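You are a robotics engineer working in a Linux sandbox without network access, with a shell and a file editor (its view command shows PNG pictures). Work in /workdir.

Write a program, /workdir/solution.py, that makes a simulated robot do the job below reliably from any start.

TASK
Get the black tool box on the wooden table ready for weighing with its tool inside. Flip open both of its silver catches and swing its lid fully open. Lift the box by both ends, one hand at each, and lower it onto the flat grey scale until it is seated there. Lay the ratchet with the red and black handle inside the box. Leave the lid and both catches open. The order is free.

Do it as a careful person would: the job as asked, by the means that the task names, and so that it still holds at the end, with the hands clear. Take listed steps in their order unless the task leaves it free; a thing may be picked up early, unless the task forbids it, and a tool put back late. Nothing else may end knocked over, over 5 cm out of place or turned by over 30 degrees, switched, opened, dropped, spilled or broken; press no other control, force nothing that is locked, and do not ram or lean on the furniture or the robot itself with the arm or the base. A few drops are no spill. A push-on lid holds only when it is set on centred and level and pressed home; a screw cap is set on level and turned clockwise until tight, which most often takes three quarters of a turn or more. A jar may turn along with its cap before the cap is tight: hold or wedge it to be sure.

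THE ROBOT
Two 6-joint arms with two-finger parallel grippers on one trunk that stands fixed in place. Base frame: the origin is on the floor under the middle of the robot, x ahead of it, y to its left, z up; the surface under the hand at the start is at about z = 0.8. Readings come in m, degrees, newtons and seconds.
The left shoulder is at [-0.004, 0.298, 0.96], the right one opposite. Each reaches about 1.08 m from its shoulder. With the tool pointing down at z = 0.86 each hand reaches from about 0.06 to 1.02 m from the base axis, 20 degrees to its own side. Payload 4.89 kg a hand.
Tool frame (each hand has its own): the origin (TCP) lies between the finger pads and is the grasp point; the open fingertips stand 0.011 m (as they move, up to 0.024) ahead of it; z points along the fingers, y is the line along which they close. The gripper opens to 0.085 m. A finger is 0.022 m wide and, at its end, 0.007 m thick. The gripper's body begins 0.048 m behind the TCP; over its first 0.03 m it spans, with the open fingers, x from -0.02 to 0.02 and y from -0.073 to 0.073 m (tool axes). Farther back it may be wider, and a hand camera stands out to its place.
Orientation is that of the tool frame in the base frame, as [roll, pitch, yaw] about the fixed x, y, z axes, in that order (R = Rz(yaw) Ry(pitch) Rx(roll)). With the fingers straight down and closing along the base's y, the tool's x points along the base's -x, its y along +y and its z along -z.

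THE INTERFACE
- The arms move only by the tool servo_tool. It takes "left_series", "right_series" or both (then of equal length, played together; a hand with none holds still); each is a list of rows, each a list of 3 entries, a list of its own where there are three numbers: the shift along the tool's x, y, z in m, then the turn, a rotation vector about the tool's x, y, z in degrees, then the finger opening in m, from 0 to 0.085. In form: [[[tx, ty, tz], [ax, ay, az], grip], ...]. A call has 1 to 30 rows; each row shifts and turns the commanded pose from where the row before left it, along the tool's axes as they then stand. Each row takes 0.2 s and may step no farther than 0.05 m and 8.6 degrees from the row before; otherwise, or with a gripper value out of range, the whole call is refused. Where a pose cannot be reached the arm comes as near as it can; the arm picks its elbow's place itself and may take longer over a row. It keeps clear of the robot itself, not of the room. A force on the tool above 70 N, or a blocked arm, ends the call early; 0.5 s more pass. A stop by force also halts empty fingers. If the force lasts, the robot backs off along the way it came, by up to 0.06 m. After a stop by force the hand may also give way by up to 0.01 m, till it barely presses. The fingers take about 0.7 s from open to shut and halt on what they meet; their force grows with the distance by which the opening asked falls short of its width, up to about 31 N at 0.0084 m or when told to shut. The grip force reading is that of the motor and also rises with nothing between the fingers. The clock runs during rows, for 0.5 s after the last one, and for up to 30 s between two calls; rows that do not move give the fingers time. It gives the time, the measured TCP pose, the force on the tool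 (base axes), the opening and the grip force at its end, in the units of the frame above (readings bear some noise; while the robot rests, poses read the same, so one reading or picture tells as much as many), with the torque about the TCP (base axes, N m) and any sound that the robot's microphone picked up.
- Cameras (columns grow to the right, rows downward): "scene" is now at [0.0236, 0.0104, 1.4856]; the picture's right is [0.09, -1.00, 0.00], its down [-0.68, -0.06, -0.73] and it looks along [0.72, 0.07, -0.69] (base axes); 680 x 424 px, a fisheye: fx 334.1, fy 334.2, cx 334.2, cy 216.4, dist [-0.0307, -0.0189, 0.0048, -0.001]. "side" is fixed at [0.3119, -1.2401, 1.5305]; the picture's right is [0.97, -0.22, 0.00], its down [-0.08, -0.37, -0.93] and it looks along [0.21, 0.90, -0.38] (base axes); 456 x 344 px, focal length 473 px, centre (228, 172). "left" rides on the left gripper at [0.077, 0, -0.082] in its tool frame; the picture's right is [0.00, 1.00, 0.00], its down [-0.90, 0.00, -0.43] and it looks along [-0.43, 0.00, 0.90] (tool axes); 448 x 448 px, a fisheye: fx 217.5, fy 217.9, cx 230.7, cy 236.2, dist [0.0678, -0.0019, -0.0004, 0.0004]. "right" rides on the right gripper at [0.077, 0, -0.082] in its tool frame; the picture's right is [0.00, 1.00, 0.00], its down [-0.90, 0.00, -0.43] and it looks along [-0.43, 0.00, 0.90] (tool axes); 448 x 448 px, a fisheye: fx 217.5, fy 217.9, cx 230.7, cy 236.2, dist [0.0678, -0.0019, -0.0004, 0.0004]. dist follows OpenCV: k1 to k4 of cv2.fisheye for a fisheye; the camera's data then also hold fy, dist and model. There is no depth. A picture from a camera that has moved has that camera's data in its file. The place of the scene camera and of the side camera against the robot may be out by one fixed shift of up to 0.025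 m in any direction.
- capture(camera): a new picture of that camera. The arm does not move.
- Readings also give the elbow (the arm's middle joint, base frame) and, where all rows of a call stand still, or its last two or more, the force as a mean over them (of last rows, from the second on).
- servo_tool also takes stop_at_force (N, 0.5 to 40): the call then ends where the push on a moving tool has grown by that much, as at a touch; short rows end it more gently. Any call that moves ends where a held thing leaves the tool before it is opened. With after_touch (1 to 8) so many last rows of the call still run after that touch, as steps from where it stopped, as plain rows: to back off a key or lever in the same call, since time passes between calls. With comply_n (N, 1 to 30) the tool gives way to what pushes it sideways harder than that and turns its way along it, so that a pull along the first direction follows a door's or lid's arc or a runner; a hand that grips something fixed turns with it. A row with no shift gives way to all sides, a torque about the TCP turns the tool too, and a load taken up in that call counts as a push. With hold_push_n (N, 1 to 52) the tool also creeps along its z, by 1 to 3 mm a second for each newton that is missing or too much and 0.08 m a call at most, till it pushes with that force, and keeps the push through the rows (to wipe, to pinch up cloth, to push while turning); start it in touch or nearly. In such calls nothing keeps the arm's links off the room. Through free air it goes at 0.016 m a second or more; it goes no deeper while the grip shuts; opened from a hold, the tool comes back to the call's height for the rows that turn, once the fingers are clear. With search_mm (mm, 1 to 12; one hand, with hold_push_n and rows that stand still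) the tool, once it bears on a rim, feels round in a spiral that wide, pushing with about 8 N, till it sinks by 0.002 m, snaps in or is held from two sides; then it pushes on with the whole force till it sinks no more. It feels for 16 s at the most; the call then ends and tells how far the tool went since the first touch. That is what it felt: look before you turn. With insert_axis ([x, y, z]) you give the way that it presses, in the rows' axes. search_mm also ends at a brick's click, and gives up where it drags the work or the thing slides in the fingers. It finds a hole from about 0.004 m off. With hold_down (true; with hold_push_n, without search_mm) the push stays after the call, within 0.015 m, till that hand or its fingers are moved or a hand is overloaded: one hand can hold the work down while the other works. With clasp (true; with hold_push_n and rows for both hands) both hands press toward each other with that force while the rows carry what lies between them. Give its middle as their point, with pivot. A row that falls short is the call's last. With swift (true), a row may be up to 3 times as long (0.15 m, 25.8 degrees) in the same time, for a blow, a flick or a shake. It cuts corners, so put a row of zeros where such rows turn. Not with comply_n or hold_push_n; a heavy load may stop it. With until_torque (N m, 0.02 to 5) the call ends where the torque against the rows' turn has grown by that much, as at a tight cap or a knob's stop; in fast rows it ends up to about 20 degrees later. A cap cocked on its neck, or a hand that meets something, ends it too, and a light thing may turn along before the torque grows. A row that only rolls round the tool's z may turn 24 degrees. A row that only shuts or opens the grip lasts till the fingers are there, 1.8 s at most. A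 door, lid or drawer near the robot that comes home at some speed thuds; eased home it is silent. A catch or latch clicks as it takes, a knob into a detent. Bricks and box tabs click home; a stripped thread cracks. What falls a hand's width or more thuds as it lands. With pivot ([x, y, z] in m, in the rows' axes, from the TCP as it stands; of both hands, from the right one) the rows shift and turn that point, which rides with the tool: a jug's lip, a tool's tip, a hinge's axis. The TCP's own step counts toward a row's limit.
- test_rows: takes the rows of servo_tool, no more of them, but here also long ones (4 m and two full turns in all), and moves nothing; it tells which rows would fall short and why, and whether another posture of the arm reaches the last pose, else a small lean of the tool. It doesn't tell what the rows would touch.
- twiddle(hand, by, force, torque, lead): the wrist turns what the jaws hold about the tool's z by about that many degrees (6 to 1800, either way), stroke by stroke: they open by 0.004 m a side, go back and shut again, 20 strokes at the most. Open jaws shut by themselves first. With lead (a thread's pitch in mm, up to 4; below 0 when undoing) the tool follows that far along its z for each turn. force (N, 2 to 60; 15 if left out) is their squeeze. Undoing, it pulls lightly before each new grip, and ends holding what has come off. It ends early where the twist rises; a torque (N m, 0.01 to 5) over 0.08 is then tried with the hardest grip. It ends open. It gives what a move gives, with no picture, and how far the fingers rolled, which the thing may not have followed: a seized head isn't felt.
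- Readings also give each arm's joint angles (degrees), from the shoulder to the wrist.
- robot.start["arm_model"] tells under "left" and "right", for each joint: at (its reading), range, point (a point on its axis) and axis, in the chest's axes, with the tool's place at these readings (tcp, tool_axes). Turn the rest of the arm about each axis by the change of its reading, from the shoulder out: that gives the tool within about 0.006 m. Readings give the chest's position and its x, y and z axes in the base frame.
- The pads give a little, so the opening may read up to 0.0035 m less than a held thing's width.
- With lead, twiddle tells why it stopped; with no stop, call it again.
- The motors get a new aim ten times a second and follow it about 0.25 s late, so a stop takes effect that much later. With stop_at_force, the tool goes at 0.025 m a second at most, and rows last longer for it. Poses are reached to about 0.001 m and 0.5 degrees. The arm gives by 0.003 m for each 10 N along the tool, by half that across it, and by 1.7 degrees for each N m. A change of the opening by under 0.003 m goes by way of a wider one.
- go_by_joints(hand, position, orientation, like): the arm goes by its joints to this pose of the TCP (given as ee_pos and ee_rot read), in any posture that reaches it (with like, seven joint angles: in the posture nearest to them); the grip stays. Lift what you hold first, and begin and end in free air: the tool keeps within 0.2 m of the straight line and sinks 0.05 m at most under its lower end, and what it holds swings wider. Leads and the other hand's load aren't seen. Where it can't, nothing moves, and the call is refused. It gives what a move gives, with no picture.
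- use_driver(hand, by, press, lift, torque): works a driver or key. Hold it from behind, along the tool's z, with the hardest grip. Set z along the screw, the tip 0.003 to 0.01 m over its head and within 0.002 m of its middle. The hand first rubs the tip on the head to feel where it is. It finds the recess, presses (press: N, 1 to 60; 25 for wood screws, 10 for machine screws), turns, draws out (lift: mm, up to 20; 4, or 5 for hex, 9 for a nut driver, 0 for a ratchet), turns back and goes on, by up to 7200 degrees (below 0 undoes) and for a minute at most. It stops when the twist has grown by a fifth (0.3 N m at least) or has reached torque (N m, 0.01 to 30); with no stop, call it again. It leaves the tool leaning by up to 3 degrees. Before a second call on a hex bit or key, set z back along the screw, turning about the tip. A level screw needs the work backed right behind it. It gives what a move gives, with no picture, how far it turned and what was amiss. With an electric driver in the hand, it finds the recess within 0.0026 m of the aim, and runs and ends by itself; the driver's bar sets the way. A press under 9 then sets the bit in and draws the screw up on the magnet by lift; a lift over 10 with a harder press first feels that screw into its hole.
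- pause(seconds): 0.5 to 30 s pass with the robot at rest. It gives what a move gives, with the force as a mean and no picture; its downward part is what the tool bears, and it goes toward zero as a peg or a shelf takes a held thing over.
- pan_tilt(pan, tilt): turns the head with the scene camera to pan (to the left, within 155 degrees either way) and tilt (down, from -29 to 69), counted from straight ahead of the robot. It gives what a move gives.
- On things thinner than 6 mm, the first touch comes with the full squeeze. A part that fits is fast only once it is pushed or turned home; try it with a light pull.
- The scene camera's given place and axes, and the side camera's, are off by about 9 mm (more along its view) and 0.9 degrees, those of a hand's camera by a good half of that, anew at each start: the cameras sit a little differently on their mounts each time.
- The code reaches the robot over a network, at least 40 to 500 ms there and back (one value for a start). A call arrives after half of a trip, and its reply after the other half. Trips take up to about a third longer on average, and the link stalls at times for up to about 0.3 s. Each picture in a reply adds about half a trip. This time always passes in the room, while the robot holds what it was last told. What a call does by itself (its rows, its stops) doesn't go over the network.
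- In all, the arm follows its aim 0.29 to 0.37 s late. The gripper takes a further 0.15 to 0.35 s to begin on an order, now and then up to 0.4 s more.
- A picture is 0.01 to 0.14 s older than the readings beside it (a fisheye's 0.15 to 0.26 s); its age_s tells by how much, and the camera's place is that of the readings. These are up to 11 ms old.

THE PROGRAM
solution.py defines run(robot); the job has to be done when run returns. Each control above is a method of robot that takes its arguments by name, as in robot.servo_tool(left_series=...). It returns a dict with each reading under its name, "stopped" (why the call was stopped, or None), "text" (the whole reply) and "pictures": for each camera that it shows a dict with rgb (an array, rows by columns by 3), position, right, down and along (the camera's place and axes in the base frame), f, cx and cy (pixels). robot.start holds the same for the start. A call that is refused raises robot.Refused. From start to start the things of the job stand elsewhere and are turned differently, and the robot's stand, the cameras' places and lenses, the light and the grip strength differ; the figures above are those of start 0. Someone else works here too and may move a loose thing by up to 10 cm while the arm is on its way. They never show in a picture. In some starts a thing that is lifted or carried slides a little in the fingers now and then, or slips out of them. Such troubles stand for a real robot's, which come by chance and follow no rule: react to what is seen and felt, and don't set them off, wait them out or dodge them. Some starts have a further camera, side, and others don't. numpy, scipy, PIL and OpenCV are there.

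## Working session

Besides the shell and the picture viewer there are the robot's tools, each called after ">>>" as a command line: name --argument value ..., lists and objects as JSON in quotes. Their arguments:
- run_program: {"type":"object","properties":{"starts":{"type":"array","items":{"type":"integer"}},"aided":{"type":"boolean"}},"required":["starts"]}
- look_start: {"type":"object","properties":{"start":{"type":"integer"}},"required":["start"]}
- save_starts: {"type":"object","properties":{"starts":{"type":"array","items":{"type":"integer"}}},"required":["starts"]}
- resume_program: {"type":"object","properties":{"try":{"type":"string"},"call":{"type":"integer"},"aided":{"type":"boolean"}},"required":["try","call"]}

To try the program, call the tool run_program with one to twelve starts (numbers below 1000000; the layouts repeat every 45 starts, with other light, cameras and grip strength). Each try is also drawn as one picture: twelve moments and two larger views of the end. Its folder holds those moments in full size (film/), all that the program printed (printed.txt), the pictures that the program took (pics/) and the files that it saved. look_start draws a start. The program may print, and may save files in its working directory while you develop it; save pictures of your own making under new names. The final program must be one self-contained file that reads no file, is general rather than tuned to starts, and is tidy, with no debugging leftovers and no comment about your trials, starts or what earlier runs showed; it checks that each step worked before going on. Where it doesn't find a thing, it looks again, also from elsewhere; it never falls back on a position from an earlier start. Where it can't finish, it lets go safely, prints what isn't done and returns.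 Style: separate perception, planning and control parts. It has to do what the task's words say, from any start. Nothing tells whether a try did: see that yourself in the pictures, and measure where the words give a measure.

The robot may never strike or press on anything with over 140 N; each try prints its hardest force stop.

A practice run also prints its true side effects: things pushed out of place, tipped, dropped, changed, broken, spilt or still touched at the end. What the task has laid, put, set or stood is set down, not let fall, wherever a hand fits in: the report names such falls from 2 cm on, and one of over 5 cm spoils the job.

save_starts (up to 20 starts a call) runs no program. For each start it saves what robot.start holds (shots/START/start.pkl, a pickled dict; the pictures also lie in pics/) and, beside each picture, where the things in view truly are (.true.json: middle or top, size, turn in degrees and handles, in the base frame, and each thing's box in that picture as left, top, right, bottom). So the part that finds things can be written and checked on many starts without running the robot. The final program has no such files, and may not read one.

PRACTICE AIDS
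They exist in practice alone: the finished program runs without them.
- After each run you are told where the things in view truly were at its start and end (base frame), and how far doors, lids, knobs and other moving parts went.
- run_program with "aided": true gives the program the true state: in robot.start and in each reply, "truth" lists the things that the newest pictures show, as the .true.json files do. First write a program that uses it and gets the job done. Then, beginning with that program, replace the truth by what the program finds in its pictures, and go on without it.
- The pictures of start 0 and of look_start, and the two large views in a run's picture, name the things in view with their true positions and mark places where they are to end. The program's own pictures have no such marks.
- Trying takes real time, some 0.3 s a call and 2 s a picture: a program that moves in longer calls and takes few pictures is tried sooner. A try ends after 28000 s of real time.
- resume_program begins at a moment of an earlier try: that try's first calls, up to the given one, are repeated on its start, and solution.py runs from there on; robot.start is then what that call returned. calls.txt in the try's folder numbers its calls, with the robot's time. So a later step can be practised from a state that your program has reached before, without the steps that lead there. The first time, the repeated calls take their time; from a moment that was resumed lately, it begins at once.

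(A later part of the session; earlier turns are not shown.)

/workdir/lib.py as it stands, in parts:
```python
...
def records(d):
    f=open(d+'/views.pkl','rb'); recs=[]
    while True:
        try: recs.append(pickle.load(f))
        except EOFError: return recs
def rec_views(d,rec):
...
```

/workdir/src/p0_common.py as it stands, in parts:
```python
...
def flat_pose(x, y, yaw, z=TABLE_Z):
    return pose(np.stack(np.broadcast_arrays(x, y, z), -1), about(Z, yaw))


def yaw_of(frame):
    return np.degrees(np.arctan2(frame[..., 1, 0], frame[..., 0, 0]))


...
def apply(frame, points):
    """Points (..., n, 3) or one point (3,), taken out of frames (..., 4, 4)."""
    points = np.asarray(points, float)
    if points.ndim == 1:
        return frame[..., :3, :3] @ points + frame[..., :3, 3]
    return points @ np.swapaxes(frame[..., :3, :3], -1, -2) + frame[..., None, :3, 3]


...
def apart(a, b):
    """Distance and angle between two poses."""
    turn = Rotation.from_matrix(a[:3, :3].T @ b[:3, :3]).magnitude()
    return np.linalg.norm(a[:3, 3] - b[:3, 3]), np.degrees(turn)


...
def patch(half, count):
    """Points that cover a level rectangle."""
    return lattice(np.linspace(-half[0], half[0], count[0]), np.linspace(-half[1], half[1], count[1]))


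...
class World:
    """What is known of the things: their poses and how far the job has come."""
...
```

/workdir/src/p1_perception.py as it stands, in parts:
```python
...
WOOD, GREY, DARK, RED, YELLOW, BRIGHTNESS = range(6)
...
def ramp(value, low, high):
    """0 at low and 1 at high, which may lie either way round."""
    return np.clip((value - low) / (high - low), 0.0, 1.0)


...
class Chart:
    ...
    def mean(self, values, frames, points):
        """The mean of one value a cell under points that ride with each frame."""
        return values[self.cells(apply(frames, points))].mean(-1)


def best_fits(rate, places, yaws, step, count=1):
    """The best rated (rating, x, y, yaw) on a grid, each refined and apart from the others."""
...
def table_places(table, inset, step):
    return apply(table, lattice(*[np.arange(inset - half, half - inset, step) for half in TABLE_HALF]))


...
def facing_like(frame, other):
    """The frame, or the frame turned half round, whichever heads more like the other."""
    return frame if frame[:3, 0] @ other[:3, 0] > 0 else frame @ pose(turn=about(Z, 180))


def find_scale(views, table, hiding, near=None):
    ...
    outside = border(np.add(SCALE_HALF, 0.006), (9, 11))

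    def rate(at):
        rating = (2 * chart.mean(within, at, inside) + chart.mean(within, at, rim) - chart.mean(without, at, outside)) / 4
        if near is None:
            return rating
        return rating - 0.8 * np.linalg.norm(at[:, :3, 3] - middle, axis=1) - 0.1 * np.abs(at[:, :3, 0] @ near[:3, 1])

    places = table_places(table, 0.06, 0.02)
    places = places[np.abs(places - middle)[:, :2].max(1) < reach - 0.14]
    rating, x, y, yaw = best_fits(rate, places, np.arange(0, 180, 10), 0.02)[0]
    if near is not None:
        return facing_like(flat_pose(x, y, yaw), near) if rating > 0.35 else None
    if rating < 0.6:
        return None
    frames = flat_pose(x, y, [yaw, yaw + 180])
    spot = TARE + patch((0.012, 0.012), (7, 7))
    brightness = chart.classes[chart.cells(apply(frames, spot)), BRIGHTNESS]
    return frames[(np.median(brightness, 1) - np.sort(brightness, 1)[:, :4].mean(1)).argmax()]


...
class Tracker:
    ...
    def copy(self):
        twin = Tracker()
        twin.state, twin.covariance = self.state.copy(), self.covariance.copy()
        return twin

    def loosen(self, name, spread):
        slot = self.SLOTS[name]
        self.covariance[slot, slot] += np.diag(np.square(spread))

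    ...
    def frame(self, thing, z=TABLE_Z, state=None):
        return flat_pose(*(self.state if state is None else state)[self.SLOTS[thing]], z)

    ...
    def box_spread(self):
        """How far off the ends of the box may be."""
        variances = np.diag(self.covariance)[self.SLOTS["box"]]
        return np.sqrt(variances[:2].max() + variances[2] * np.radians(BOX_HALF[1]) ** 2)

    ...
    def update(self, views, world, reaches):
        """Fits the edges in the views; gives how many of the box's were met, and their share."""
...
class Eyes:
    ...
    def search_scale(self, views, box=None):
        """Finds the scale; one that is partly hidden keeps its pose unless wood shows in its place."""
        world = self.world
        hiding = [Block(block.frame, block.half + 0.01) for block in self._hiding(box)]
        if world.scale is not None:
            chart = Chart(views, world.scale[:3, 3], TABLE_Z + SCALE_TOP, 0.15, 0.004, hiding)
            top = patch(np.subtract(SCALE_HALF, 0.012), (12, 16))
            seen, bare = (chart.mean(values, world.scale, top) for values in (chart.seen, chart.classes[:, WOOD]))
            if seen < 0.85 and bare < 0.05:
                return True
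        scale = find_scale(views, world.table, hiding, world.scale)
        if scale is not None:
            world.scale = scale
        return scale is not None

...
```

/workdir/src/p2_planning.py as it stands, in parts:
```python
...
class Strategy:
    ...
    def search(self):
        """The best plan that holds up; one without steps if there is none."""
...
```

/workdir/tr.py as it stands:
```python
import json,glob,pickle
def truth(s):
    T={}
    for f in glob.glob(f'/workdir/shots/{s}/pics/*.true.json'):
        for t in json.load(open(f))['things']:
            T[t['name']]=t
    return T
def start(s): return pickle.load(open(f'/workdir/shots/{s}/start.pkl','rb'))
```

```bash
cd /workdir && cat src/p4_job.py; cat dev.py; cat lib.py
```

```text
# =============================================================================
# The job
# =============================================================================

class Job:
    """Looks, plans and works step by step, and starts afresh after each setback."""

    SETBACKS = 12

    def __init__(self, robot):
        arms = {hand: Arm(hand, robot.start) for hand in HANDS}
        self.world = World()
        self.hands = Hands(robot, arms)
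        self.skills = Skills(self.hands)
        self.eyes = Eyes(robot, self.world)
        self.planner = Planner(arms)
        self.first_pictures = robot.start["pictures"]
        self.knows_front = False
        self.has_laid = False

    # ---- moving through free air

    def travel(self, hand, goal, opening, load=None):
        hands, world = self.hands, self.world
        room = Room(self.planner.surroundings(world, () if load is None else ["ratchet"]),
                    other_arm=hands.spheres(self.planner.other(hand)), load=load, table=world.table,
                    floor=TABLE_Z + (0.18 if load is None else 0.02))
        path = self.planner.travel(hand, hands.aims[hand], goal, max(opening, hands.openings[hand]), room)
        if path is None:
            raise Setback(f"the {hand} arm has no free way")
        if load is not None:
            return hands.go({hand: path[1:]}, step=0.025, turn=5.0, rest=4)
        hands.openings[hand] = opening
        hands.go({hand: path[1:]}, rest=4)
        hands.tare(hand)

    def park(self, *hands):
        away = [hand for hand in hands if apart(self.hands.tool(hand), self.planner.parks[hand])[0] > 0.02]
        self.bring({hand: self.planner.parks[hand] for hand in away}, FULL_OPENING)

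    def bring(self, goals, opening):
        """Takes the hands to their goals one after the other, in whichever order is free."""
        waiting = list(goals)
        if len(waiting) == 2:
            try:
                self.travel(waiting[0], goals[waiting[0]], opening)
                waiting.pop(0)
            except Setback:
                waiting.reverse()
        for hand in waiting:
            self.travel(hand, goals[hand], opening)

    def reach(self, choice, frame, opening):
        """Parks the other hand and brings the chosen one to where its way begins."""
        if choice.hand is None:
            raise Setback("the next step is out of reach")
        self.park(self.planner.other(choice.hand))
        self.travel(choice.hand, frame @ choice.tools[0], opening)

    # ---- looking

    def views(self, *cameras):
        return self.eyes.views(cameras, self.hands.bulk())

    def turn_head(self, target):
        self.hands.turn_head(target)
        self.eyes.head_turned()

    def views_of(self, target, hand, count=1):
        """Views of a place from the hand, each from another side."""
        views, poses = [], []
        self.park(self.planner.other(hand))
        for _ in range(count):
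            tool = self.planner.lookout(self.world, hand, target, poses)
            if tool is None:
                break
            self.travel(hand, tool, FULL_OPENING)
            poses.append(tool)
            views += self.views(hand)
        return views

    def find_table_and_box(self):
        views = self.eyes.views(CAMERAS, self.hands.bulk(), self.first_pictures) if self.first_pictures else []
        self.first_pictures = None
        for heading in (0, -45, 45, None):
            if views and (self.world.table is not None or self.eyes.search_table(views)) and self.eyes.search_box(views):
                return
            if heading is not None:
                self.park(*HANDS)
                self.turn_head(apply(flat_pose(0.0, 0.0, heading), 0.8 * X))
                views = self.views(*CAMERAS)
        raise Setback("the tool box is not to be seen")

    def study_box(self):
        """Close views that calibrate the hands' cameras and show which side is the front."""
        views = []
        for hand in HANDS:
            fresh = self.views_of(apply(self.world.box, BOX_TOP * Z), hand, 2)
            if fresh and not self.eyes.follow_box(fresh):
                raise Setback("the tool box is not where it was")
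            views += fresh
        self.knows_front = self.eyes.tell_front(views)
        if not self.knows_front:
            raise Setback("the box's front cannot be told from its back")
        return views

    def survey(self):
        """Finds all things anew."""
        world, eyes = self.world, self.eyes
        if world.box is None:
            self.find_table_and_box()
        close = [] if self.knows_front else self.study_box()
        self.park(*HANDS)
        self.turn_head(world.box[:3, 3] * (0.8, 0.8, 1))
        views = self.views(*CAMERAS)
        if not (eyes.search_box(views) if not close else eyes.follow_box(views)):
            self.find_table_and_box()
        views += close
        spots = [world.box[:3, 3], *apply(world.table, patch((0.3, 0.22), (2, 2)))]
        while not (eyes.search_scale(views) and eyes.search_ratchet(views)):
            if not spots:
                raise Setback("the scale or the ratchet is not to be seen")
            spot = spots.pop(0)
            views += self.views_of(spot, HANDS[int(spot[1] < 0)])
        eyes.chart_bare_wood(views)
        world.on_scale = world.on_scale and self.is_seated()

    def is_seated(self):
        return np.linalg.norm((self.world.box - self.world.scale)[:2, 3]) < 0.036

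    def glance(self, *cameras):
        """Refines the box's pose; it has to be about where the step was planned for."""
        before, views = self.world.box, self.views(*cameras)
        found = self.eyes.follow_box(views)
        if not found and len(cameras) < len(CAMERAS):
            views += self.views(*(camera for camera in CAMERAS if camera not in cameras))
            found = self.eyes.follow_box(views)
        if not found or self.has_moved(before, self.world.box):
            raise Setback("the tool box has been moved")
        return views

    @staticmethod
    def has_moved(before, after):
        distance, turn = apart(before, after)
        return distance > 0.015 or turn > 6

    # ---- the steps

    def open_box(self):
        world = self.world
        for side in sorted({1, -1} - world.open_catches):
            choice = self.planner.catch(world, side)
            self.reach(choice, world.box, 0.0)
            self.glance(choice.hand)
            self.skills.flip_catch(choice.hand, world.box @ choice.tools)
            world.open_catches |= {side}
        choice = self.planner.lid(world)
        self.reach(choice, world.box, BAR_OPENING)
        self.glance(choice.hand)
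        self.eyes.box_touched()
        self.skills.open_lid(choice.hand, world.box @ choice.tools)
        world.lid = LID_OPEN
        self.glance(choice.hand, "scene")

    def aim_at_ratchet(self, hand):
        before, views = self.world.ratchet, self.views(hand)
        if not self.eyes.search_ratchet(views, before):
            raise Setback("the ratchet is not where it was")
        return not self.has_moved(before, self.world.ratchet)

    def put_ratchet_in(self):
        world, hands = self.world, self.hands
        for _ in range(3):
            choice = self.planner.ratchet(world)
            self.reach(choice, world.ratchet, LOOKING_OPENING)
            hand, hold = choice.hand, choice.tools[1]
            if self.aim_at_ratchet(hand):
                hands.go({hand: [shifted(world.ratchet @ hold, 0.05 * Z)]}, step=0.02, rest=3, touch=7)
                if self.aim_at_ratchet(hand):
                    break
                hands.go({hand: [shifted(hands.aims[hand], 0.1 * Z)]})
        else:
            raise Setback("the ratchet does not stay in its place")
        self.skills.pick(hand, world.ratchet @ hold)
        laying = self.planner.lay(world, hand, hold)
        self.travel(hand, world.box @ laying.tools[0], 0.0, ratchet_spheres(hold))
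        if not self.skills.holds_ratchet(hand):
            raise Setback("the ratchet has left the fingers")
        self.glance(hand, "scene")
        self.skills.lay(hand, world.box @ laying.tools)
        world.ratchet, world.ratchet_inside, self.has_laid = world.box @ laying.goal, True, True
        if not (self.eyes.search_ratchet(self.views(hand), world.ratchet) and world.ratchet_inside):
            raise Setback("the ratchet is not to be seen in the box")

    def scale_has_moved(self, views, box):
        before = self.world.scale
        return not self.eyes.search_scale(views, box) or self.has_moved(before, self.world.scale)

    def carry(self, step):
        world, pinch = self.world, bool(self.world.lid)

        def goal():
            return world.scale @ step.goal if step.onto_scale else step.goal

        plan = self.planner.carry(world, goal())
        if plan.holds is None:
            raise Setback("the carry is out of reach")
        self.bring({hand: world.box @ plan.holds[hand][0] for hand in HANDS}, WALL_OPENING if pinch else FULL_OPENING)
        if self.scale_has_moved(self.glance(*CAMERAS), world.box):
            raise Setback("the scale has been moved")
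        self.eyes.box_touched()
        porter = Porter(self.hands, world.box, plan.holds, pinch)
        porter.take()
        way = route(world.box, goal(), plan.slides)
        trouble = self.slide(porter, way) if plan.slides else self.bear(porter, way, step.onto_scale)
        heights = porter.lower() - TABLE_Z
        over_scale = not stays_off(porter.box, SCALE, world.scale, 0.0)
        self.eyes.box_carried(raised(porter.box, TABLE_Z + over_scale * SCALE_TOP))
        porter.leave()
        world.on_scale = step.onto_scale and not trouble and heights.min() > 0.3 * SCALE_TOP
        if trouble or world.on_scale != step.onto_scale:
            raise Setback(trouble or "the box has not come to rest on the scale")
        self.glance(*CAMERAS)

    @staticmethod
    def slide(porter, way):
        """Slides the held box along its way; gives what went wrong, if anything."""
        for station in way[1:]:
            if not (porter.shift(station, 0.008) and porter.clasps()):
                return "the box does not slide freely"
        return None

    def bear(self, porter, way, watch_scale):
        """Takes the held box along its way to just above the goal; gives what went wrong, if anything."""
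        stations = [shifted(way[0], 0.02 * Z), *way[1:-1], shifted(way[-1], 0.012 * Z)]
        for index, station in enumerate(stations):
            level = 1 < index < len(stations) - 1
            borne = porter.shift(station, 0.012 if level else 0.005) and porter.bears()
            if not borne and index < len(stations) - 1:
                return "the box is not borne by both hands"
            if watch_scale and level and self.scale_has_moved(self.views("scene"), station):
                for earlier in stations[index - 1:0:-1]:
                    porter.shift(earlier)
                return "the scale has been moved"
        return None

    # ---- the whole

    def let_go(self):
        """Opens the fingers a little and draws both hands up out of the way."""
        hands = self.hands
        for hand in HANDS:
            if self.skills.holds_ratchet(hand) and hands.load(hand) < 4:
                hands.move({hand: [raised(hands.aims[hand], TABLE_Z + 0.02)]}, step=0.005, touch=4)
            if 0.002 < hands.width(hand) < BAR_OPENING - 0.002:
                hands.grip(BAR_OPENING + 0.005, hand)
        for hand in HANDS:
            if hands.tool(hand)[2, 3] < TABLE_Z + HOVER:
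                self.planner.mishaps.append((hand, hands.tool(hand)))
                hands.move({hand: [raised(hands.aims[hand], TABLE_Z + HOVER + 0.022)]}, step=0.02, rest=2, touch=12)

    def undone(self):
        world = self.world
        parts = {"both catches open": len(world.open_catches) == 2, "the lid open": world.lid > 0,
                 "the ratchet in the box": world.ratchet_inside, "the box on the scale": world.on_scale}
        return [part for part, done in parts.items() if not done]

    def work(self):
        """Does what is left to do; tells whether there was a way to do it."""
        if self.world.ratchet_inside and not self.has_laid and self.planner.ratchet(self.world).hand:
            self.put_ratchet_in()
        steps = plan_steps(self.planner, self.world)
        for step in steps:
            if step.kind == "open":
                self.open_box()
            elif step.kind == "ratchet":
                self.put_ratchet_in()
            else:
                self.carry(step)
        return bool(steps)

    def run(self):
        for _ in range(self.SETBACKS):
            try:
                self.survey()
                if not self.undone():
                    print("The open box stands on the scale with the ratchet in it.")
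                    return
                if not self.work():
                    print("No safe way to go on was found within the arms' reach.")
                    break
            except Setback as setback:
                print(f"Setback: {setback}.")
                if isinstance(setback, Stuck):
                    self.world.open_catches = frozenset()
                self.let_go()
        print("Not done: " + ", ".join(self.undone() or ["the last check"]) + ".")


def run(robot):
    Job(robot).run()


# ---- development trace (not part of the final program)
import time as _time
np.set_printoptions(precision=3, suppress=True, linewidth=220)
_T = {}
_LOG = open("trace.txt", "w")
def _say(*a):
    print(*a, file=_LOG, flush=True)
class _Spy:
    def __init__(s, robot):
        s.r = robot; s.start = robot.start; s.Refused = robot.Refused; s.n = 0; s.note(robot.start); s.clock = 0
    def note(s, r):
        for t in r.get("truth", []) or []: _T[t["name"]] = t
    def __getattr__(s, name):
        def call(**k):
            r = getattr(s.r, name)(**k); s.n += 1; s.note(r); s.clock = r.get("clock", s.clock)
            if name == "servo_tool":
                known = ('mean force', 'clock', '_ee_', 'contact_force', 'wrist_torque', '_width', 'gripper_force', 'joint angles', '_elbow', 'joints allow', 'chest', 'head pan', 'stops so far')
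                extra = [l[:110] for l in r['text'].split('\n') if l and not any(q in l for q in known)]
                hs = [h for h in HANDS if h + "_series" in k]
                _say('  #%d t%.0f n%d' % (s.n, r['clock'], len(k[hs[0] + '_series'])), *["%s %s F%s M%s w%.4f" % (h[0], np.array(r[h + '_ee_pos']), np.array(r.get(h + '_mean force', r[h + '_contact_force'])).round(1), np.array(r[h + '_wrist_torque']), r[h + '_width']) for h in hs], extra or '')
                for l in extra:
                    if 'leant' in l or 'thud' in l or 'blocked' in l: print('!! #%d' % s.n, l)
            elif name == "capture": _say('  #%d pic %s' % (s.n, k['camera']))
            return r
        return call
def _err(frame, name):
    if frame is None: return 'None'
    t = _T.get(name)
    own = '(%.4f %.4f %.1f)' % (*frame[:2, 3], yaw_of(frame))
    if not t or 'yaw' not in t: return own
    return own + ' err(%.1f %.1f %.1f)' % (*(1000 * (frame[:2, 3] - t['centre'][:2])), wrapped(yaw_of(frame) - t['yaw']))
def _wrap(cls, name, show=None):
    f = getattr(cls, name)
    def g(self, *a, **k):
        if show is None: _say('%s.%s' % (cls.__name__, name), *[x for x in a if isinstance(x, str)])
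        r = f(self, *a, **k)
        if show is not None: _say('%s.%s ->' % (cls.__name__, name), show(self, r, a))
        return r
    setattr(cls, name, g)
for _n in ('flip_catch', 'open_lid', 'pick', 'lay'): _wrap(Skills, _n)
for _n in ('take', 'leave'): _wrap(Porter, _n)
_wrap(Porter, 'lower', lambda s, r, a: str(r - TABLE_Z))
for _n in ('survey', 'open_box', 'put_ratchet_in', 'carry', 'let_go'): _wrap(Job, _n)
for _n in ('search_box', 'follow_box', 'tell_front'): _wrap(Eyes, _n, lambda s, r, a: '%s lid %.0f %s sp%.1f' % (r, s.world.lid, _err(s.world.box, 'tool box'), 1000 * s.tracker.box_spread()))
_wrap(Eyes, 'search_scale', lambda s, r, a: '%s %s' % (r, _err(s.world.scale, 'parts scale')))
_wrap(Eyes, 'search_ratchet', lambda s, r, a: '%s in=%s %s' % (r, s.world.ratchet_inside, _err(s.world.ratchet, 'ratchet')))
_wrap(Tracker, 'update', lambda s, r, a: '%d %.2f' % r)
_hc = handle_evidence
def handle_evidence(*a):
    r = _hc(*a); _say('   handle %.2f' % r); return r
import pickle as _pickle
_VIEWS = open('views.pkl', 'wb'); _ev = Eyes.views
def _views(self, cameras, bulk, pictures=None):
    woods = dict(self.woods); out = _ev(self, cameras, bulk, pictures)
    _pickle.dump(dict(n=self.robot.n, cams=[(v.camera, v.stated) for v in out], bulk=bulk, woods=woods, state=self.tracker.state, cov=self.tracker.covariance, world={k: v for k, v in vars(self.world).items() if k != 'bare'}, truth=dict(_T)), _VIEWS); _VIEWS.flush()
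    return out
Eyes.views = _views
_ps = plan_steps
def plan_steps(planner, world):
    t = _time.time(); steps = _ps(planner, world)
    txt = 'plan: ' + ' '.join(s.kind if s.goal is None else 'carry%s(%.2f,%.2f,%.0f)' % ('S' * int(s.onto_scale), *s.goal[:2, 3], yaw_of(s.goal)) for s in steps) + ' %.0fs' % (_time.time() - t)
    print(txt); _say(txt); return steps
_init = Setback.__init__
def _noted(self, *a): _say('SETBACK', *a); _init(self, *a)
Setback.__init__ = _noted
def run(robot):
    spy = _Spy(robot); job = Job(spy)
    try: job.run()
    finally: print('calls', spy.n, 'clock', spy.clock); _say('mounts', job.eyes.tracker.state[6:] * np.tile([1000] * 3 + [1] * 3, 3))
import glob,sys,time,pickle,json
exec(''.join(open(f).read() for f in sorted(glob.glob('/workdir/src/p*.py'))))
from tr import truth,start
np.set_printoptions(precision=4,suppress=True,linewidth=200)
def bulk_of(r,arms):
    cs=[];rs=[]
    for h in HANDS:
        c,ra,_=arms[h].spheres(tool_of(r,h),min(r[h+'_width'],0.085)); cs.append(c); rs.append(ra)
    return np.concatenate(cs),np.concatenate(rs)
def tframe(T,n):
    t=T[n]; return flat_pose(t['centre'][0],t['centre'][1],t['yaw'])
def err(a,b,mod=360):
    if a is None: return '      None      '
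    d=a[:2,3]-b[:2,3]; return '%5.1f %5.1f %5.1f'%(d[0]*1000,d[1]*1000,(yaw_of(a)-yaw_of(b)+mod/2)%mod-mod/2)
def show_classes(v):
    c=v.classes; im=c[...,WOOD,None]*[60,140,200]+c[...,GREY,None]*[200,200,200]+c[...,DARK,None]*[120,0,0]+c[...,RED,None]*[0,0,255]+c[...,YELLOW,None]*[0,255,255]
    im=im*v.open[...,None]+(1-v.open[...,None])*(0.5*v.rgb[...,::-1]+[0,60,0])
    return np.clip(im,0,255).astype(np.uint8)
def tile(ims,cols):
    h=max(i.shape[0] for i in ims); ims=[np.pad(i,((0,h-i.shape[0]),(0,0),(0,0))) for i in ims]
    rows=[np.hstack(ims[i:i+cols]) for i in range(0,len(ims),cols)]; w=max(r.shape[1] for r in rows)
    return np.vstack([np.pad(r,((0,0),(0,w-r.shape[1]),(0,0))) for r in rows])
def true_world(s):
    T=truth(s); t=pickle.load(open('/workdir/tables.pkl','rb'))[s]
    t=flat_pose(round(t[0,3]/0.05)*0.05,round(t[1,3]/0.05)*0.05,round(yaw_of(t)/90)*90)
    return World(t,tframe(T,'tool box'),tframe(T,'parts scale'),tframe(T,'ratchet'))
def ls(t):
    z=t[:3,2]; return '%3.0f,%3.0f'%(np.degrees(np.arctan2(z[0],-z[2])),np.degrees(np.arcsin(z[1])))
def cs(c,k=1): return '%s %4.1f %s'%(c.hand[0],c.cost,ls(c.tools[k])) if c.hand else '      --      '
def carry_s(c,w): return '%4.1f L%s R%s turn %4.0f'%(c.cost,ls(c.holds['left'][1]),ls(c.holds['right'][1]),wrapped(yaw_of(c.route[-1])-yaw_of(w.box))) if c.holds else '             --                 '
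def why(P,hand,tools,opening,room,top=3,label=None):
    """tools (V,K,4,4): print binding constraint of best ways"""
    arm=P.arms[hand]; ang,sl=arm.joints(tools); re=sl/0.02; e=P.ease(hand,tools,opening,room); tot=np.minimum(re,e).min(1)
    for v in np.argsort(-tot)[:top]:
        k=np.minimum(re,e)[v].argmin(); msg='reach %.1f@%d ease %.1f@%d'%(re[v].min(),re[v].argmin(),e[v].min(),e[v].argmin())
        k=e[v].argmin(); c,ra,wa=arm.spheres(tools[v,k],opening); best=(9,)
        for i,b in enumerate(room.blocks):
            g=(b.distance(c)-ra-wa)/(2*wa); g[:3]=9; best=min(best,(g.min(),'blk%d'%i,int(g.argmin())))
        for i,b in enumerate(room.riding):
            fr=room.frames if room.frames.ndim==2 else room.frames[k]
            g=(b.placed(fr).distance(c)-ra-wa)/(2*wa); g[:3]=9; best=min(best,(g.min(),'ride%d'%i,int(g.argmin())))
        g=(c[:,2]-0.8-ra-wa)/(2*wa); g[:3]=9; best=min(best,(g.min(),'floor',int(g.argmin())))
        print('   ',hand,v,label[v] if label is not None else '',msg,'%.1f %s sph%d'%best,ang[v,re[v].argmin()].round())
def fake_bare(w):
    def bare(p):
        loc=apply(inverse(w.table),p)
        return on_table(w.table,p,0.0)&~((loc[...,0]>0.33)&(loc[...,1]>-0.42))|(slab((0.11,0.21),(-1,1)).placed(w.box).distance(p)<0)
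    return bare
def describe(P,w,steps):
    out=[]
    for st in steps:
        if st.kind=='open':
            c=[P.catch(w,1),P.catch(w,-1)]; w=replace(w,open_catches=frozenset((1,-1))); l=P.lid(w); w=replace(w,lid=LID_OPEN)
            bar=apply(l.tools[-3],(0,0,0.007))-HINGE; ang=np.degrees(np.arctan2(bar[2],-bar[0]))-5
            out.append('open[%.1f %.1f %.1f@%.0f]'%(c[0].cost,c[1].cost,l.cost,ang))
        elif st.kind=='ratchet':
            c=P.ratchet(w); out.append('rat[%.1f]'%c.cost); w=replace(w,ratchet_inside=True,ratchet=w.box@c.goal)
        else:
            st=replace(st,goal=w.scale@st.goal) if st.onto_scale else st
            c=P.carry(w,st.goal); 
            kind='pinch' if w.lid else 'SLIDE' if c.slides else 'clasp'
            out.append('%s[%.1f %s→%s%.2f,%.2f,%.0f]'%(kind,c.cost,('L%s R%s'%(ls(c.holds['left'][1]),ls(c.holds['right'][1]))).replace(' ','') if c.holds else '','S ' if st.onto_scale else '',*st.goal[:2,3],yaw_of(st.goal)))
            w=replace(w,ratchet=st.goal@inverse(w.box)@w.ratchet if w.ratchet_inside else w.ratchet,box=st.goal)
    return ' '.join(out)
MOUNT=pose((0.077,0,-0.082),np.column_stack([(0,1,0),unit((-0.9,0,-0.43)),unit((-0.43,0,0.9))]))
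def view_of(path,opening=0.048,wood=USUAL_WOOD,bulk=None):
    p=json.load(open(path+'.json')); p['rgb']=cv2.imread(path+'.png')[:,:,::-1].copy(); cam=path.split('_')[-1]
    if bulk is None:
        if cam in HANDS:
            eye=pose(p['position'],np.column_stack([p['right'],p['down'],p['along']])); tool=eye@inverse(MOUNT); h=hand_spheres(opening); bulk=(apply(tool,h[:,:3]),h[:,3])
        else: bulk=(np.zeros((1,3)),np.array([0.01]))
    return View(cam,p,bulk,wood)
def ortho(v,frame,z,xr,yr,res=0.0005,cls=False):
    xs,ys=np.arange(*xr,res),np.arange(*yr,res)[::-1]
    pts=apply(frame,lattice(xs,ys,z)).reshape(len(ys),len(xs),3)
    im=show_classes(v).astype(np.float32) if cls else v.rgb[...,::-1].copy()
    return np.clip(v.sample(im,v.pixels(pts)),0,255).astype(np.uint8)
def top_view(w,title='',boxes=(),px=230):
    im=np.full((int(1.9*px),int(1.85*px),3),255,np.uint8)
    def P(p): p=np.asarray(p); return np.stack([(0.7-p[...,1])*px,(1.7-p[...,0])*px],-1).astype(np.int32)
    def rect(fr,xs,ys,col,fill=False):
        pts=P(apply(fr,np.array([(xs[0],ys[0],0),(xs[1],ys[0],0),(xs[1],ys[1],0),(xs[0],ys[1],0)])))
        cv2.fillPoly(im,[pts],col) if fill else cv2.polylines(im,[pts],True,col,1)
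    rect(w.table,(-.65,.65),(-.45,.45),(170,215,240),True); rect(w.table,(-3,3),(.583,.62),(0,200,255),True)
    for x in POSTS: rect(w.table,(x-.05,x+.05),(.56,.62),(0,120,200),True)
    rect(w.scale,(-.085,.085),(-.11,.11),(170,170,170),True); cv2.circle(im,tuple(map(int,P(apply(w.scale,TARE)))),2,(0,0,0),-1)
    rect(w.box,(-.1,.1),(-.2,.2),(40,40,40),True); rect(w.box,(-.135,-.1),(-.05,.05),(0,160,0),True)
    for b in boxes: rect(b,(-.1,.1),(-.2,.2),(255,0,0)); rect(b,(-.135,-.1),(-.05,.05),(0,160,0))
    rect(w.ratchet,(-.1,0),(-.015,.015),(0,0,220),True); rect(w.ratchet,(0,.1),(-.008,.008),(120,120,120),True)
    for y,col in ((.42,(255,0,0)),(-.42,(0,0,255))):
        c=tuple(map(int,P((0.06,y)))); cv2.circle(im,c,12,col,-1); cv2.circle(im,c,int(0.9*px),col,1); cv2.circle(im,c,int(1.09*px),col,1)
    cv2.putText(im,title,(5,22),0,0.8,(0,0,0),2); return im
def records(d):
    f=open(d+'/views.pkl','rb'); recs=[]
    while True:
        try: recs.append(pickle.load(f))
        except EOFError: return recs
def rec_views(d,rec):
    out=[]; tr=Tracker(); tr.state=rec['state']; tr.covariance=rec['cov']
    for cam,stated in rec['cams']:
        cands=[p for p in sorted(glob.glob(d+'/pics/*_%s.json'%cam)) if np.allclose(json.load(open(p))['position'],stated[:3,3],atol=1e-6) and np.allclose(json.load(open(p))['along'],stated[:3,2],atol=2e-3)]
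        if cam=='scene':
            allp=sorted(glob.glob(d+'/pics/*_scene.json')); k=sum(1 for r in records(d) if r['n']<rec['n'] and any(c=='scene' for c,_ in r['cams'])); cands=[allp[k]]
        v=view_of(cands[0][:-5],wood=rec['woods'][cam],bulk=rec['bulk']); v.eye=tr.eye(v); v.path=cands[0][:-5]; out.append(v)
    return out,tr
```

```bash
cd /workdir && cp -r src /tmp/src_w5 && cat t10.py; echo ------; cat t12.py; echo ------; cat t2.py; echo -----; cat t3.py
```

```text
from lib import *
d,n='runs/016_start80',75
rec=[r for r in records(d) if r['n']==n][0]; (v,),tr=rec_views(d,rec); w=World(**rec['world'])
goal=w.scale@flat_pose(0,0.01,112,SCALE_TOP); way=route(w.box,goal,False); st=way[2]
hiding=[Block(b.frame,b.half+0.01) for b in (b.placed(st) for b in w.box_blocks())]
_bf=best_fits
def best_fits(rate,places,yaws,step,count=1):
    r=_bf(rate,places,yaws,step,count); print(r)
    print([('%.3f'%x) for x in rate(np.array([w.scale@pose(y*Y) for y in np.arange(-0.02,0.05,0.005)]))])
    grid = np.array([(x, y, yaw) for x, y in places[:, :2] for yaw in yaws], float); ra=rate(flat_pose(*grid.T)); o=np.argsort(-ra)[:6]; print(np.c_[grid[o],ra[o]])
    return r
import lib; lib.best_fits=best_fits
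print(w.scale[:2,3],yaw_of(w.scale)); find_scale([v],w.table,hiding,w.scale)
ch=Chart([v],w.scale[:3,3],TABLE_Z+0.8*SCALE_TOP,0.3,0.003,hiding)
im=(ch.classes[:,GREY,None]*[200,200,200]+ch.classes[:,WOOD,None]*[60,140,200]+(~ch.seen)[:,None]*[0,120,0]).reshape(ch.size,ch.size,3).astype(np.uint8)
cv2.imwrite('pics/a.png',cv2.resize(im,None,fx=3,fy=3))
------
from lib import *
d=sys.argv[1]; ims=[]
for n in map(int,sys.argv[2:]):
    rec=[r for r in records(d) if r['n']==n][0]; vs,tr=rec_views(d,rec); w=World(**rec['world'])
    for v in vs:
        a=v.rgb[...,::-1].astype(np.uint8).copy(); b=show_classes(v); k=2
        a=cv2.resize(a,None,fx=k,fy=k); b=cv2.resize(b,None,fx=k,fy=k)
        parts=[BODY,LID.placed(swung(w.lid))] if w.lid else [SHUT_BOX]
        e=find_edges(v,'box',w.box,parts,[p.placed(w.box) for p in parts],0.025)
        for im in (a,b):
            for p,q in zip(v.pixels(apply(w.box,e.points)),e.pixels):
                cv2.line(im,tuple(map(int,p*k+.5)),tuple(map(int,q*k+.5)),(0,0,255),1); cv2.circle(im,tuple(map(int,p*k+.5)),2,(0,255,0),-1)
        ims+=[i[:760,:] if v.camera!='scene' else i[:760,230:1126] for i in (a,b)]
cv2.imwrite('pics/a.png',tile(ims,2))
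------
from lib import *
_fr=find_ratchet
def find_ratchet(*a):
    global RR
    r=_fr(*a); RR=r[0]; return r
exec('',globals())
import lib; lib.find_ratchet=find_ratchet
for s in (list(map(int,sys.argv[1:])) or range(60)):
    t0=time.time()
    r=start(s); T=truth(s); arms={h:Arm(h,r) for h in HANDS}; b=bulk_of(r,arms)
    w=World(); E=Eyes(None,w); views=E.views(CAMERAS,b,r['pictures'])
    ok=E.search_table(views) and E.search_box(views)
    if not ok: print(s,'fail'); continue
    E.search_scale(views); E.search_ratchet(views)
    print('%2d'%s,'T %.3f %.3f %5.1f'%(*w.table[:2,3],yaw_of(w.table)),'| B',err(w.box,tframe(T,'tool box'),180),'| S',err(w.scale,tframe(T,'parts scale')),'| R %.2f'%RR,err(w.ratchet,tframe(T,'ratchet')),'%.1fs'%(time.time()-t0),flush=True)
-----
from lib import *
r=start(0); P=Planner({h:Arm(h,r) for h in HANDS})
_s=Strategy.search; log=[]
def search(self):
    p=_s(self); log.append('%.1f(n%d c%d)'%(p.cost,len(self.frames),len(self.checked))); return p
Strategy.search=search
for s in (list(map(int,sys.argv[1:])) or range(45)):
    t0=time.time(); w=true_world(s); w.bare=fake_bare(w); log.clear()
    steps=plan_steps(P,w)
    print('%2d %.2f %5.2f %4.0f'%(s,*w.box[:2,3],yaw_of(w.box)),describe(P,w,steps),*log,'%.0fs'%(time.time()-t0),flush=True)
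```

```bash
cd /workdir && python3 - <<'E'
import re
p='src/p1_perception.py'; s=open(p).read()
old='''    places = table_places(table, 0.06, 0.02)
    places = places[np.abs(places - middle)[:, :2].max(1) < reach - 0.14]
    rating, x, y, yaw = best_fits(rate, places, np.arange(0, 180, 10), 0.02)[0]
    if near is not None:
        return facing_like(flat_pose(x, y, yaw), near) if rating > 0.35 else None
    if rating < 0.6:
'''
new='''    if near is not None:
        places, yaws = apply(near, patch((0.14, 0.14), (15, 15))), yaw_of(near) + np.arange(-90, 90, 10)
        rating, x, y, yaw = best_fits(rate, places, yaws, 0.02, count=3)[0]
        return flat_pose(x, y, yaw) if rating > 0.35 else None
    rating, x, y, yaw = best_fits(rate, table_places(table, 0.06, 0.02), np.arange(0, 180, 10), 0.02)[0]
    if rating < 0.6:
'''
assert old in s; s=s.replace(old,new)
old='''            seen, bare = (chart.mean(values, world.scale, top) for values in (chart.seen, chart.classes[:, WOOD]))
'''
new='''            lit_wood = chart.classes[:, WOOD] * ramp(chart.classes[:, BRIGHTNESS], -0.55, -0.35)
            seen, bare = (chart.mean(values, world.scale, top) for values in (chart.seen, lit_wood))
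'''
assert old in s; s=s.replace(old,new)
open(p,'w').write(s)
E
cat > t13.py <<'E'
# replay of follow_box: free against tight fits
from lib import *
for d in sys.argv[1:]:
    recs=records(d); tr_txt=open(d+'/trace.txt').read().split('\n')
    for rec in recs:
        w=World(**rec['world'])
        if w.box is None or w.table is None: continue
        # was this record followed by follow_box?
        k=[i for i,l in enumerate(tr_txt) if l.startswith('  #%d pic'%rec['n'])]
        if not k: continue
        nxt=[l for l in tr_txt[k[0]+1:k[0]+6] if not l.startswith('Tracker')]
        if not nxt or 'follow_box' not in nxt[0]: continue
        vs,tr=rec_views(d,rec)
        free=tr.copy(); free.loosen('box',(0.01,0.01,2.0)); m,s=free.update(vs,w,(0.025,0.012,0.006))
        t1=tr.copy(); m1,s1=t1.update(vs,w,(0.02,0.01,0.006))
        t2=tr.copy(); m2,s2=t2.update(vs,w,(0.006,0.006))
        f=lambda t:'%4.1f %3.1f'%(1000*apart(t.frame('box'),tr.frame('box'))[0],apart(t.frame('box'),tr.frame('box'))[1])
        dist,turn=apart(free.frame('box'),tr.frame('box'))
        print(d[-7:],'#%3d'%rec['n'],'%-17s'%','.join(c for c,_ in rec['cams']),'lid%3d sp%4.1f'%(w.lid,1000*tr.box_spread()),'free %s %3d %.2f | tight %s %3d %.2f | narrow %s %3d %.2f'%(f(free),m,s,f(t1),m1,s1,f(t2),m2,s2),'FREE' if dist+0.002*turn>=0.003+2*tr.box_spread() else '',flush=True)
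E
time python3 t13.py runs/016_start83 runs/016_start80
```

```text
start83 #  5 left              lid  0 sp 4.0 free  4.0 0.2  61 0.98 | tight  3.8 0.1  60 0.97 | narrow  3.8 0.1  60 0.97 
start83 # 12 right             lid  0 sp 0.8 free  0.4 0.0  65 0.98 | tight  0.1 0.0  65 1.00 | narrow  0.1 0.0  65 1.00 
start83 # 18 scene,left,right  lid  0 sp 0.6 free  1.1 0.1 221 0.92 | tight  0.0 0.0 220 0.92 | narrow  0.0 0.0 220 0.92 
start83 # 20 left              lid  0 sp 0.5 free  1.2 0.1  25 1.00 | tight  0.1 0.0  25 1.00 | narrow  0.1 0.0  25 1.00 
start83 # 28 right             lid  0 sp 0.5 free  1.8 0.2  50 0.77 | tight  0.1 0.0  44 0.68 | narrow  0.1 0.0  44 0.68 
start83 # 35 right             lid  0 sp 0.5 free  2.8 0.1  51 0.89 | tight  0.1 0.0  49 0.88 | narrow  0.1 0.0  49 0.88 
start83 # 44 right,scene       lid105 sp 2.7 free  0.6 0.2 117 0.72 | tight  0.4 0.2 113 0.70 | narrow  0.5 0.2 114 0.70 
start83 # 67 right,scene       lid105 sp 1.8 free 19.2 0.4  79 0.73 | tight  1.0 0.1  68 0.58 | narrow  1.0 0.0  68 0.58 FREE
start83 # 91 right,scene       lid105 sp 2.1 free  1.3 0.0  72 0.72 | tight  0.7 0.0  68 0.72 | narrow  0.7 0.0  68 0.72 
start83 #102 scene,left,right  lid105 sp 1.6 free 18.6 0.8  95 0.56 | tight  0.1 0.1  72 0.53 | narrow  0.1 0.1  73 0.54 FREE
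start83 #115 scene,left,right  lid105 sp 2.1 free  1.6 0.4 125 0.77 | tight  0.9 0.2 122 0.76 | narrow  0.9 0.1 122 0.76 
start83 #143 scene,left,right  lid105 sp34.8 free  2.1 0.2 129 0.90 | tight  2.1 0.2 130 0.91 | narrow  2.1 0.2 131 0.91 
start80 #  5 left              lid  0 sp 4.4 free  8.9 0.2  65 0.97 | tight  8.8 0.2  65 0.97 | narrow  8.7 0.2  66 0.97 
start80 # 11 right             lid  0 sp 0.8 free  1.3 0.1  58 1.00 | tight  0.1 0.0  58 1.00 | narrow  0.1 0.0  58 1.00 
start80 # 17 scene,left,right  lid  0 sp 0.6 free  1.3 0.0 193 1.00 | tight  0.0 0.0 193 0.99 | narrow  0.0 0.0 193 0.99 
start80 # 19 right             lid  0 sp 0.5 free  1.9 0.1  61 0.91 | tight  0.1 0.0  54 0.79 | narrow  0.1 0.0  54 0.79 
start80 # 26 left              lid  0 sp 0.5 free  3.4 0.2  54 0.89 | tight  0.1 0.0  46 0.75 | narrow  0.1 0.0  46 0.75 
start80 # 33 right             lid  0 sp 0.5 free  1.3 0.1  59 0.80 | tight  0.0 0.0  60 0.80 | narrow  0.0 0.0  59 0.80 
start80 # 42 right,scene       lid105 sp 2.7 free  1.1 0.1 122 0.91 | tight  0.9 0.0 123 0.92 | narrow  0.9 0.0 122 0.91 
start80 # 57 right,scene       lid105 sp 1.2 free  0.6 0.3 100 0.94 | tight  0.2 0.0  99 0.94 | narrow  0.2 0.0  99 0.94 
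start80 # 68 scene,left,right  lid105 sp 1.0 free  0.4 0.2 186 0.96 | tight  0.3 0.1 184 0.94 | narrow  0.3 0.1 183 0.94 
start80 #107 scene,left,right  lid105 sp 2.2 free  2.4 0.1 178 0.92 | tight  2.0 0.1 177 0.92 | narrow  1.4 0.1 176 0.91 
start80 #132 scene,left,right  lid105 sp34.8 free  1.1 0.1 161 0.83 | tight  1.1 0.1 164 0.84 | narrow  1.1 0.1 163 0.84 
real	0m11.690s
user	0m7.613s
sys	0m0.236s
```

```bash
cd /workdir && grep -v Tracker.update runs/016_start83/trace.txt | grep -v '^  #' | cut -c1-160; cat runs/016_start83/printed.txt; ls runs/016_start83
```

```text
Job.survey
Eyes.search_box -> True lid 0 (0.7013 0.1525 157.7) sp4.0
Eyes.follow_box -> True lid 0 (0.7051 0.1522 157.7) sp0.8
Eyes.follow_box -> True lid 0 (0.7049 0.1521 157.6) sp0.6
   handle 0.74
   handle -0.43
Eyes.tell_front -> True lid 0 (0.7049 0.1521 157.6) sp0.6
Eyes.follow_box -> True lid 0 (0.7049 0.1520 157.7) sp0.5
Eyes.search_scale -> True (0.3497 -0.0177 86.2)
Eyes.search_ratchet -> True in=False (0.3734 -0.2912 -149.6)
plan: open ratchet carryS(-0.00,0.01,112) 3s
Job.open_box
Eyes.follow_box -> True lid 0 (0.7049 0.1520 157.7) sp0.5
Skills.flip_catch left
Eyes.follow_box -> True lid 0 (0.7049 0.1520 157.6) sp0.5
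Skills.flip_catch right
Eyes.follow_box -> True lid 0 (0.7049 0.1519 157.7) sp0.5
Skills.open_lid right
Eyes.follow_box -> True lid 105 (0.7049 0.1514 157.8) sp1.1
Job.put_ratchet_in
Eyes.search_ratchet -> True in=False (0.3706 -0.2936 -151.1)
Eyes.search_ratchet -> False in=False (0.3706 -0.2936 -151.1)
SETBACK the ratchet is not where it was
Job.let_go
Job.survey
Eyes.search_box -> True lid 105 (0.7068 0.1511 157.2) sp1.8
Eyes.search_scale -> True (0.3496 -0.0177 86.2)
Eyes.search_ratchet -> True in=False (0.4619 -0.3270 -169.9)
plan: ratchet carryS(-0.00,0.01,112) 0s
Job.put_ratchet_in
Eyes.search_ratchet -> True in=False (0.4646 -0.3270 -168.0)
Eyes.search_ratchet -> True in=False (0.4648 -0.3270 -168.4)
Skills.pick right
Eyes.follow_box -> True lid 105 (0.7126 0.1694 156.8) sp1.9
SETBACK the tool box has been moved
Job.let_go
Job.survey
Eyes.search_box -> True lid 105 (0.7124 0.1687 156.6) sp2.1
Eyes.search_scale -> True (0.3496 -0.0177 86.2)
Eyes.search_ratchet -> False in=False (0.4648 -0.3270 -168.4)
Eyes.search_scale -> True (0.3496 -0.0177 86.2)
Eyes.search_ratchet -> True in=True (0.7094 0.1565 -113.2)
Job.put_ratchet_in
Eyes.search_ratchet -> True in=True (0.7099 0.1545 -111.7)
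Eyes.search_ratchet -> True in=True (0.7103 0.1567 -112.1)
Skills.pick right
Eyes.follow_box -> True lid 105 (0.7118 0.1687 156.6) sp1.6
Skills.lay right
Eyes.search_ratchet -> True in=True (0.7010 0.1447 -110.6)
plan: carryS(-0.00,0.01,112) 0s
Job.carry
Eyes.follow_box -> True lid 105 (0.7059 0.1510 157.4) sp1.1
SETBACK the tool box has been moved
Job.let_go
Job.survey
Eyes.search_box -> True lid 105 (0.7060 0.1505 157.2) sp2.1
Eyes.search_scale -> True (0.3506 -0.0189 86.8)
Eyes.search_ratchet -> False in=True (0.6955 0.1264 -110.0)
Eyes.search_scale -> True (0.3495 -0.0177 86.8)
Eyes.search_ratchet -> True in=True (0.6997 0.1458 -114.8)
plan: carryS(-0.00,0.01,112) 0s
Job.carry
Eyes.follow_box -> True lid 105 (0.7060 0.1514 157.4) sp0.9
Eyes.search_scale -> True (0.3482 -0.0166 86.2)
Porter.take
Eyes.search_scale -> True (0.3494 -0.0178 86.8)
Eyes.search_scale -> True (0.3494 -0.0165 85.7)
Eyes.search_scale -> True (0.3519 -0.0177 85.6)
Eyes.search_scale -> True (0.3519 -0.0177 85.6)
Eyes.search_scale -> True (0.3519 -0.0177 85.6)
Eyes.search_scale -> True (0.3519 -0.0177 85.6)
Porter.lower -> [0.019 0.019]
Porter.leave
Eyes.follow_box -> True lid 105 (0.3356 -0.0187 -161.0) sp1.0
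Job.survey
Eyes.search_box -> True lid 105 (0.3336 -0.0191 -160.8) sp0.8
Eyes.search_scale -> True (0.3519 -0.0177 85.6)
Eyes.search_ratchet -> True in=True (0.3326 -0.0245 -73.9)
mounts [ -2.069 -12.355   4.151   0.395  -0.591   0.562   1.22    0.875   2.818  -0.354  -0.24    0.53    1.036   2.309   2.528  -0.096   0.283  -0.068]
plan: open ratchet carryS(-0.00,0.01,112) 3s
Setback: the ratchet is not where it was.
plan: ratchet carryS(-0.00,0.01,112) 0s
Setback: the tool box has been moved.
plan: carryS(-0.00,0.01,112) 0s
Setback: the tool box has been moved.
plan: carryS(-0.00,0.01,112) 0s
The open box stands on the scale with the ratchet in it.
calls 149 clock 448.8
calls.txt
film
film.png
pics
printed.txt
solution.py
trace.txt
views.pkl
```

```bash
cd /workdir && (python3 t13.py runs/015_start6[0-9] runs/015_start7[01] > /tmp/o13a.txt &  python3 t13.py runs/016_start7[2-9] runs/016_start8[12] > /tmp/o13b.txt; wait); grep -h FREE /tmp/o13a.txt /tmp/o13b.txt; cat /tmp/o13a.txt /tmp/o13b.txt | wc -l
```

```text
start60 # 12 right             lid  0 sp 0.8 free  5.2 0.3  66 0.65 | tight  0.1 0.0  62 0.61 | narrow  0.1 0.0  62 0.63 FREE
start62 # 53 left              lid  0 sp 0.7 free  6.2 0.3  40 0.80 | tight  0.1 0.0  32 0.62 | narrow  0.1 0.0  32 0.62 FREE
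start66 # 68 right             lid  0 sp 0.7 free  5.6 0.0  42 0.69 | tight  0.0 0.0  48 0.80 | narrow  0.0 0.0  48 0.80 FREE
start68 # 32 right             lid  0 sp 0.5 free  3.8 0.3  51 0.82 | tight  0.0 0.0  48 0.77 | narrow  0.0 0.0  48 0.77 FREE
start72 #125 scene,left,right  lid105 sp 1.1 free  6.5 1.4  95 0.57 | tight  0.8 0.1  44 0.32 | narrow  0.8 0.1  43 0.33 FREE
start72 #205 scene,left,right  lid105 sp 1.2 free  7.1 1.2 117 0.65 | tight  0.7 0.1  35 0.25 | narrow  0.7 0.1  35 0.26 FREE
start72 #294 scene,left,right  lid105 sp 1.2 free  6.9 1.3 115 0.63 | tight  0.9 0.2  42 0.28 | narrow  0.7 0.1  33 0.25 FREE
start72 #338 scene,left,right  lid105 sp 1.2 free  6.8 1.4 104 0.62 | tight  0.6 0.1  36 0.26 | narrow  0.5 0.1  35 0.26 FREE
start72 #380 scene,left,right  lid105 sp 1.1 free  6.6 1.5 101 0.58 | tight  0.7 0.1  34 0.25 | narrow  0.7 0.1  34 0.26 FREE
start72 #422 scene,left,right  lid105 sp 1.3 free  7.2 1.4  93 0.55 | tight  0.7 0.1  61 0.41 | narrow  0.8 0.1  62 0.43 FREE
start72 #511 scene,left,right  lid105 sp 1.1 free  6.7 1.3  99 0.59 | tight  0.8 0.1  35 0.25 | narrow  1.2 0.2  48 0.33 FREE
start72 #554 scene,left,right  lid105 sp 1.1 free  6.8 1.4 100 0.57 | tight  0.3 0.0  38 0.24 | narrow  0.3 0.0  36 0.24 FREE
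start74 # 32 right             lid  0 sp 0.4 free  4.4 0.1  35 0.88 | tight  0.0 0.0  43 1.00 | narrow  0.0 0.0  43 1.00 FREE
244
```

```bash
cd /workdir && cat /tmp/o13a.txt /tmp/o13b.txt | python3 -c "
import sys,re
for l in sys.stdin:
    m=re.search(r'free\s+(\S+)\s+(\S+)\s+(\d+) (\S+) \| tight\s+(\S+)\s+(\S+)\s+(\d+)',l)
    r=int(m[3])/max(1,int(m[7]))
    if r>1.17 and 'FREE' not in l: print('%.2f'%r,l.rstrip())
"; grep -v Tracker.update runs/016_start72/trace.txt | grep -v '^  #' | cut -c1-160 | sed -n 20,60p
```

```text
1.27 start71 # 62 left              lid  0 sp 0.8 free  2.1 0.3  62 0.83 | tight  0.4 0.0  49 0.64 | narrow  0.4 0.0  49 0.64
1.23 start72 #248 scene,left,right  lid105 sp 0.9 free  2.2 0.0 144 0.80 | tight  0.6 0.1 117 0.64 | narrow  0.6 0.1 115 0.64
1.22 start72 #465 scene,left,right  lid105 sp 0.9 free  2.2 0.1 134 0.81 | tight  0.5 0.1 110 0.67 | narrow  0.5 0.0 111 0.67
1.21 start73 # 20 left              lid  0 sp 0.5 free  2.4 0.0  47 0.98 | tight  0.2 0.0  39 0.81 | narrow  0.2 0.0  39 0.81
1.29 start74 # 19 left              lid  0 sp 0.5 free  3.7 0.1  36 0.86 | tight  0.1 0.0  28 0.61 | narrow  0.1 0.0  28 0.61
1.44 start75 # 47 left              lid  0 sp 1.0 free  3.7 0.3  59 1.00 | tight  1.1 0.1  41 0.69 | narrow  1.1 0.0  41 0.69
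Eyes.follow_box -> True lid 0 (0.5590 0.0003 -149.8) sp0.7
Skills.flip_catch left
Eyes.follow_box -> True lid 0 (0.5591 0.0002 -149.8) sp0.7
Skills.flip_catch right
Eyes.follow_box -> True lid 0 (0.5592 0.0003 -149.8) sp0.7
Skills.open_lid left
Eyes.follow_box -> True lid 105 (0.5583 0.0004 -149.7) sp1.0
Job.carry
Eyes.follow_box -> True lid 105 (0.5591 -0.0003 -149.7) sp0.7
Eyes.search_scale -> True (0.5122 0.3337 -87.5)
Porter.take
Eyes.search_scale -> True (0.5122 0.3337 -87.5)
Eyes.search_scale -> True (0.5122 0.3337 -87.5)
Eyes.search_scale -> True (0.5122 0.3337 -87.5)
Eyes.search_scale -> True (0.5122 0.3337 -87.5)
Eyes.search_scale -> True (0.5973 0.2675 -87.5)
Porter.lower -> [0.005 0.004]
Porter.leave
SETBACK the scale has been moved
Job.let_go
Job.survey
Eyes.search_box -> True lid 105 (0.5558 -0.0017 -150.8) sp1.1
Eyes.search_scale -> True (0.5161 0.3313 -87.5)
Eyes.search_ratchet -> True in=False (0.4973 -0.2308 110.3)
plan: carryS(0.01,0.00,-173) ratchet 13s
Job.carry
Eyes.follow_box -> True lid 105 (0.5615 0.0016 -149.4) sp1.1
Eyes.search_scale -> True (0.5200 0.3337 -88.7)
Porter.take
Porter.lower -> [0.046 0.02 ]
Porter.leave
SETBACK the box is not borne by both hands
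Job.let_go
Job.survey
Eyes.search_box -> True lid 105 (0.5600 -0.0002 -149.1) sp0.9
Eyes.search_scale -> True (0.5138 0.3326 -87.5)
Eyes.search_ratchet -> True in=False (0.4974 -0.2313 110.2)
plan: carryS(0.01,0.00,-173) ratchet 4s
Job.carry
Eyes.follow_box -> True lid 105 (0.5597 -0.0006 -149.2) sp0.6
Eyes.search_scale -> True (0.5138 0.3326 -87.5)
```

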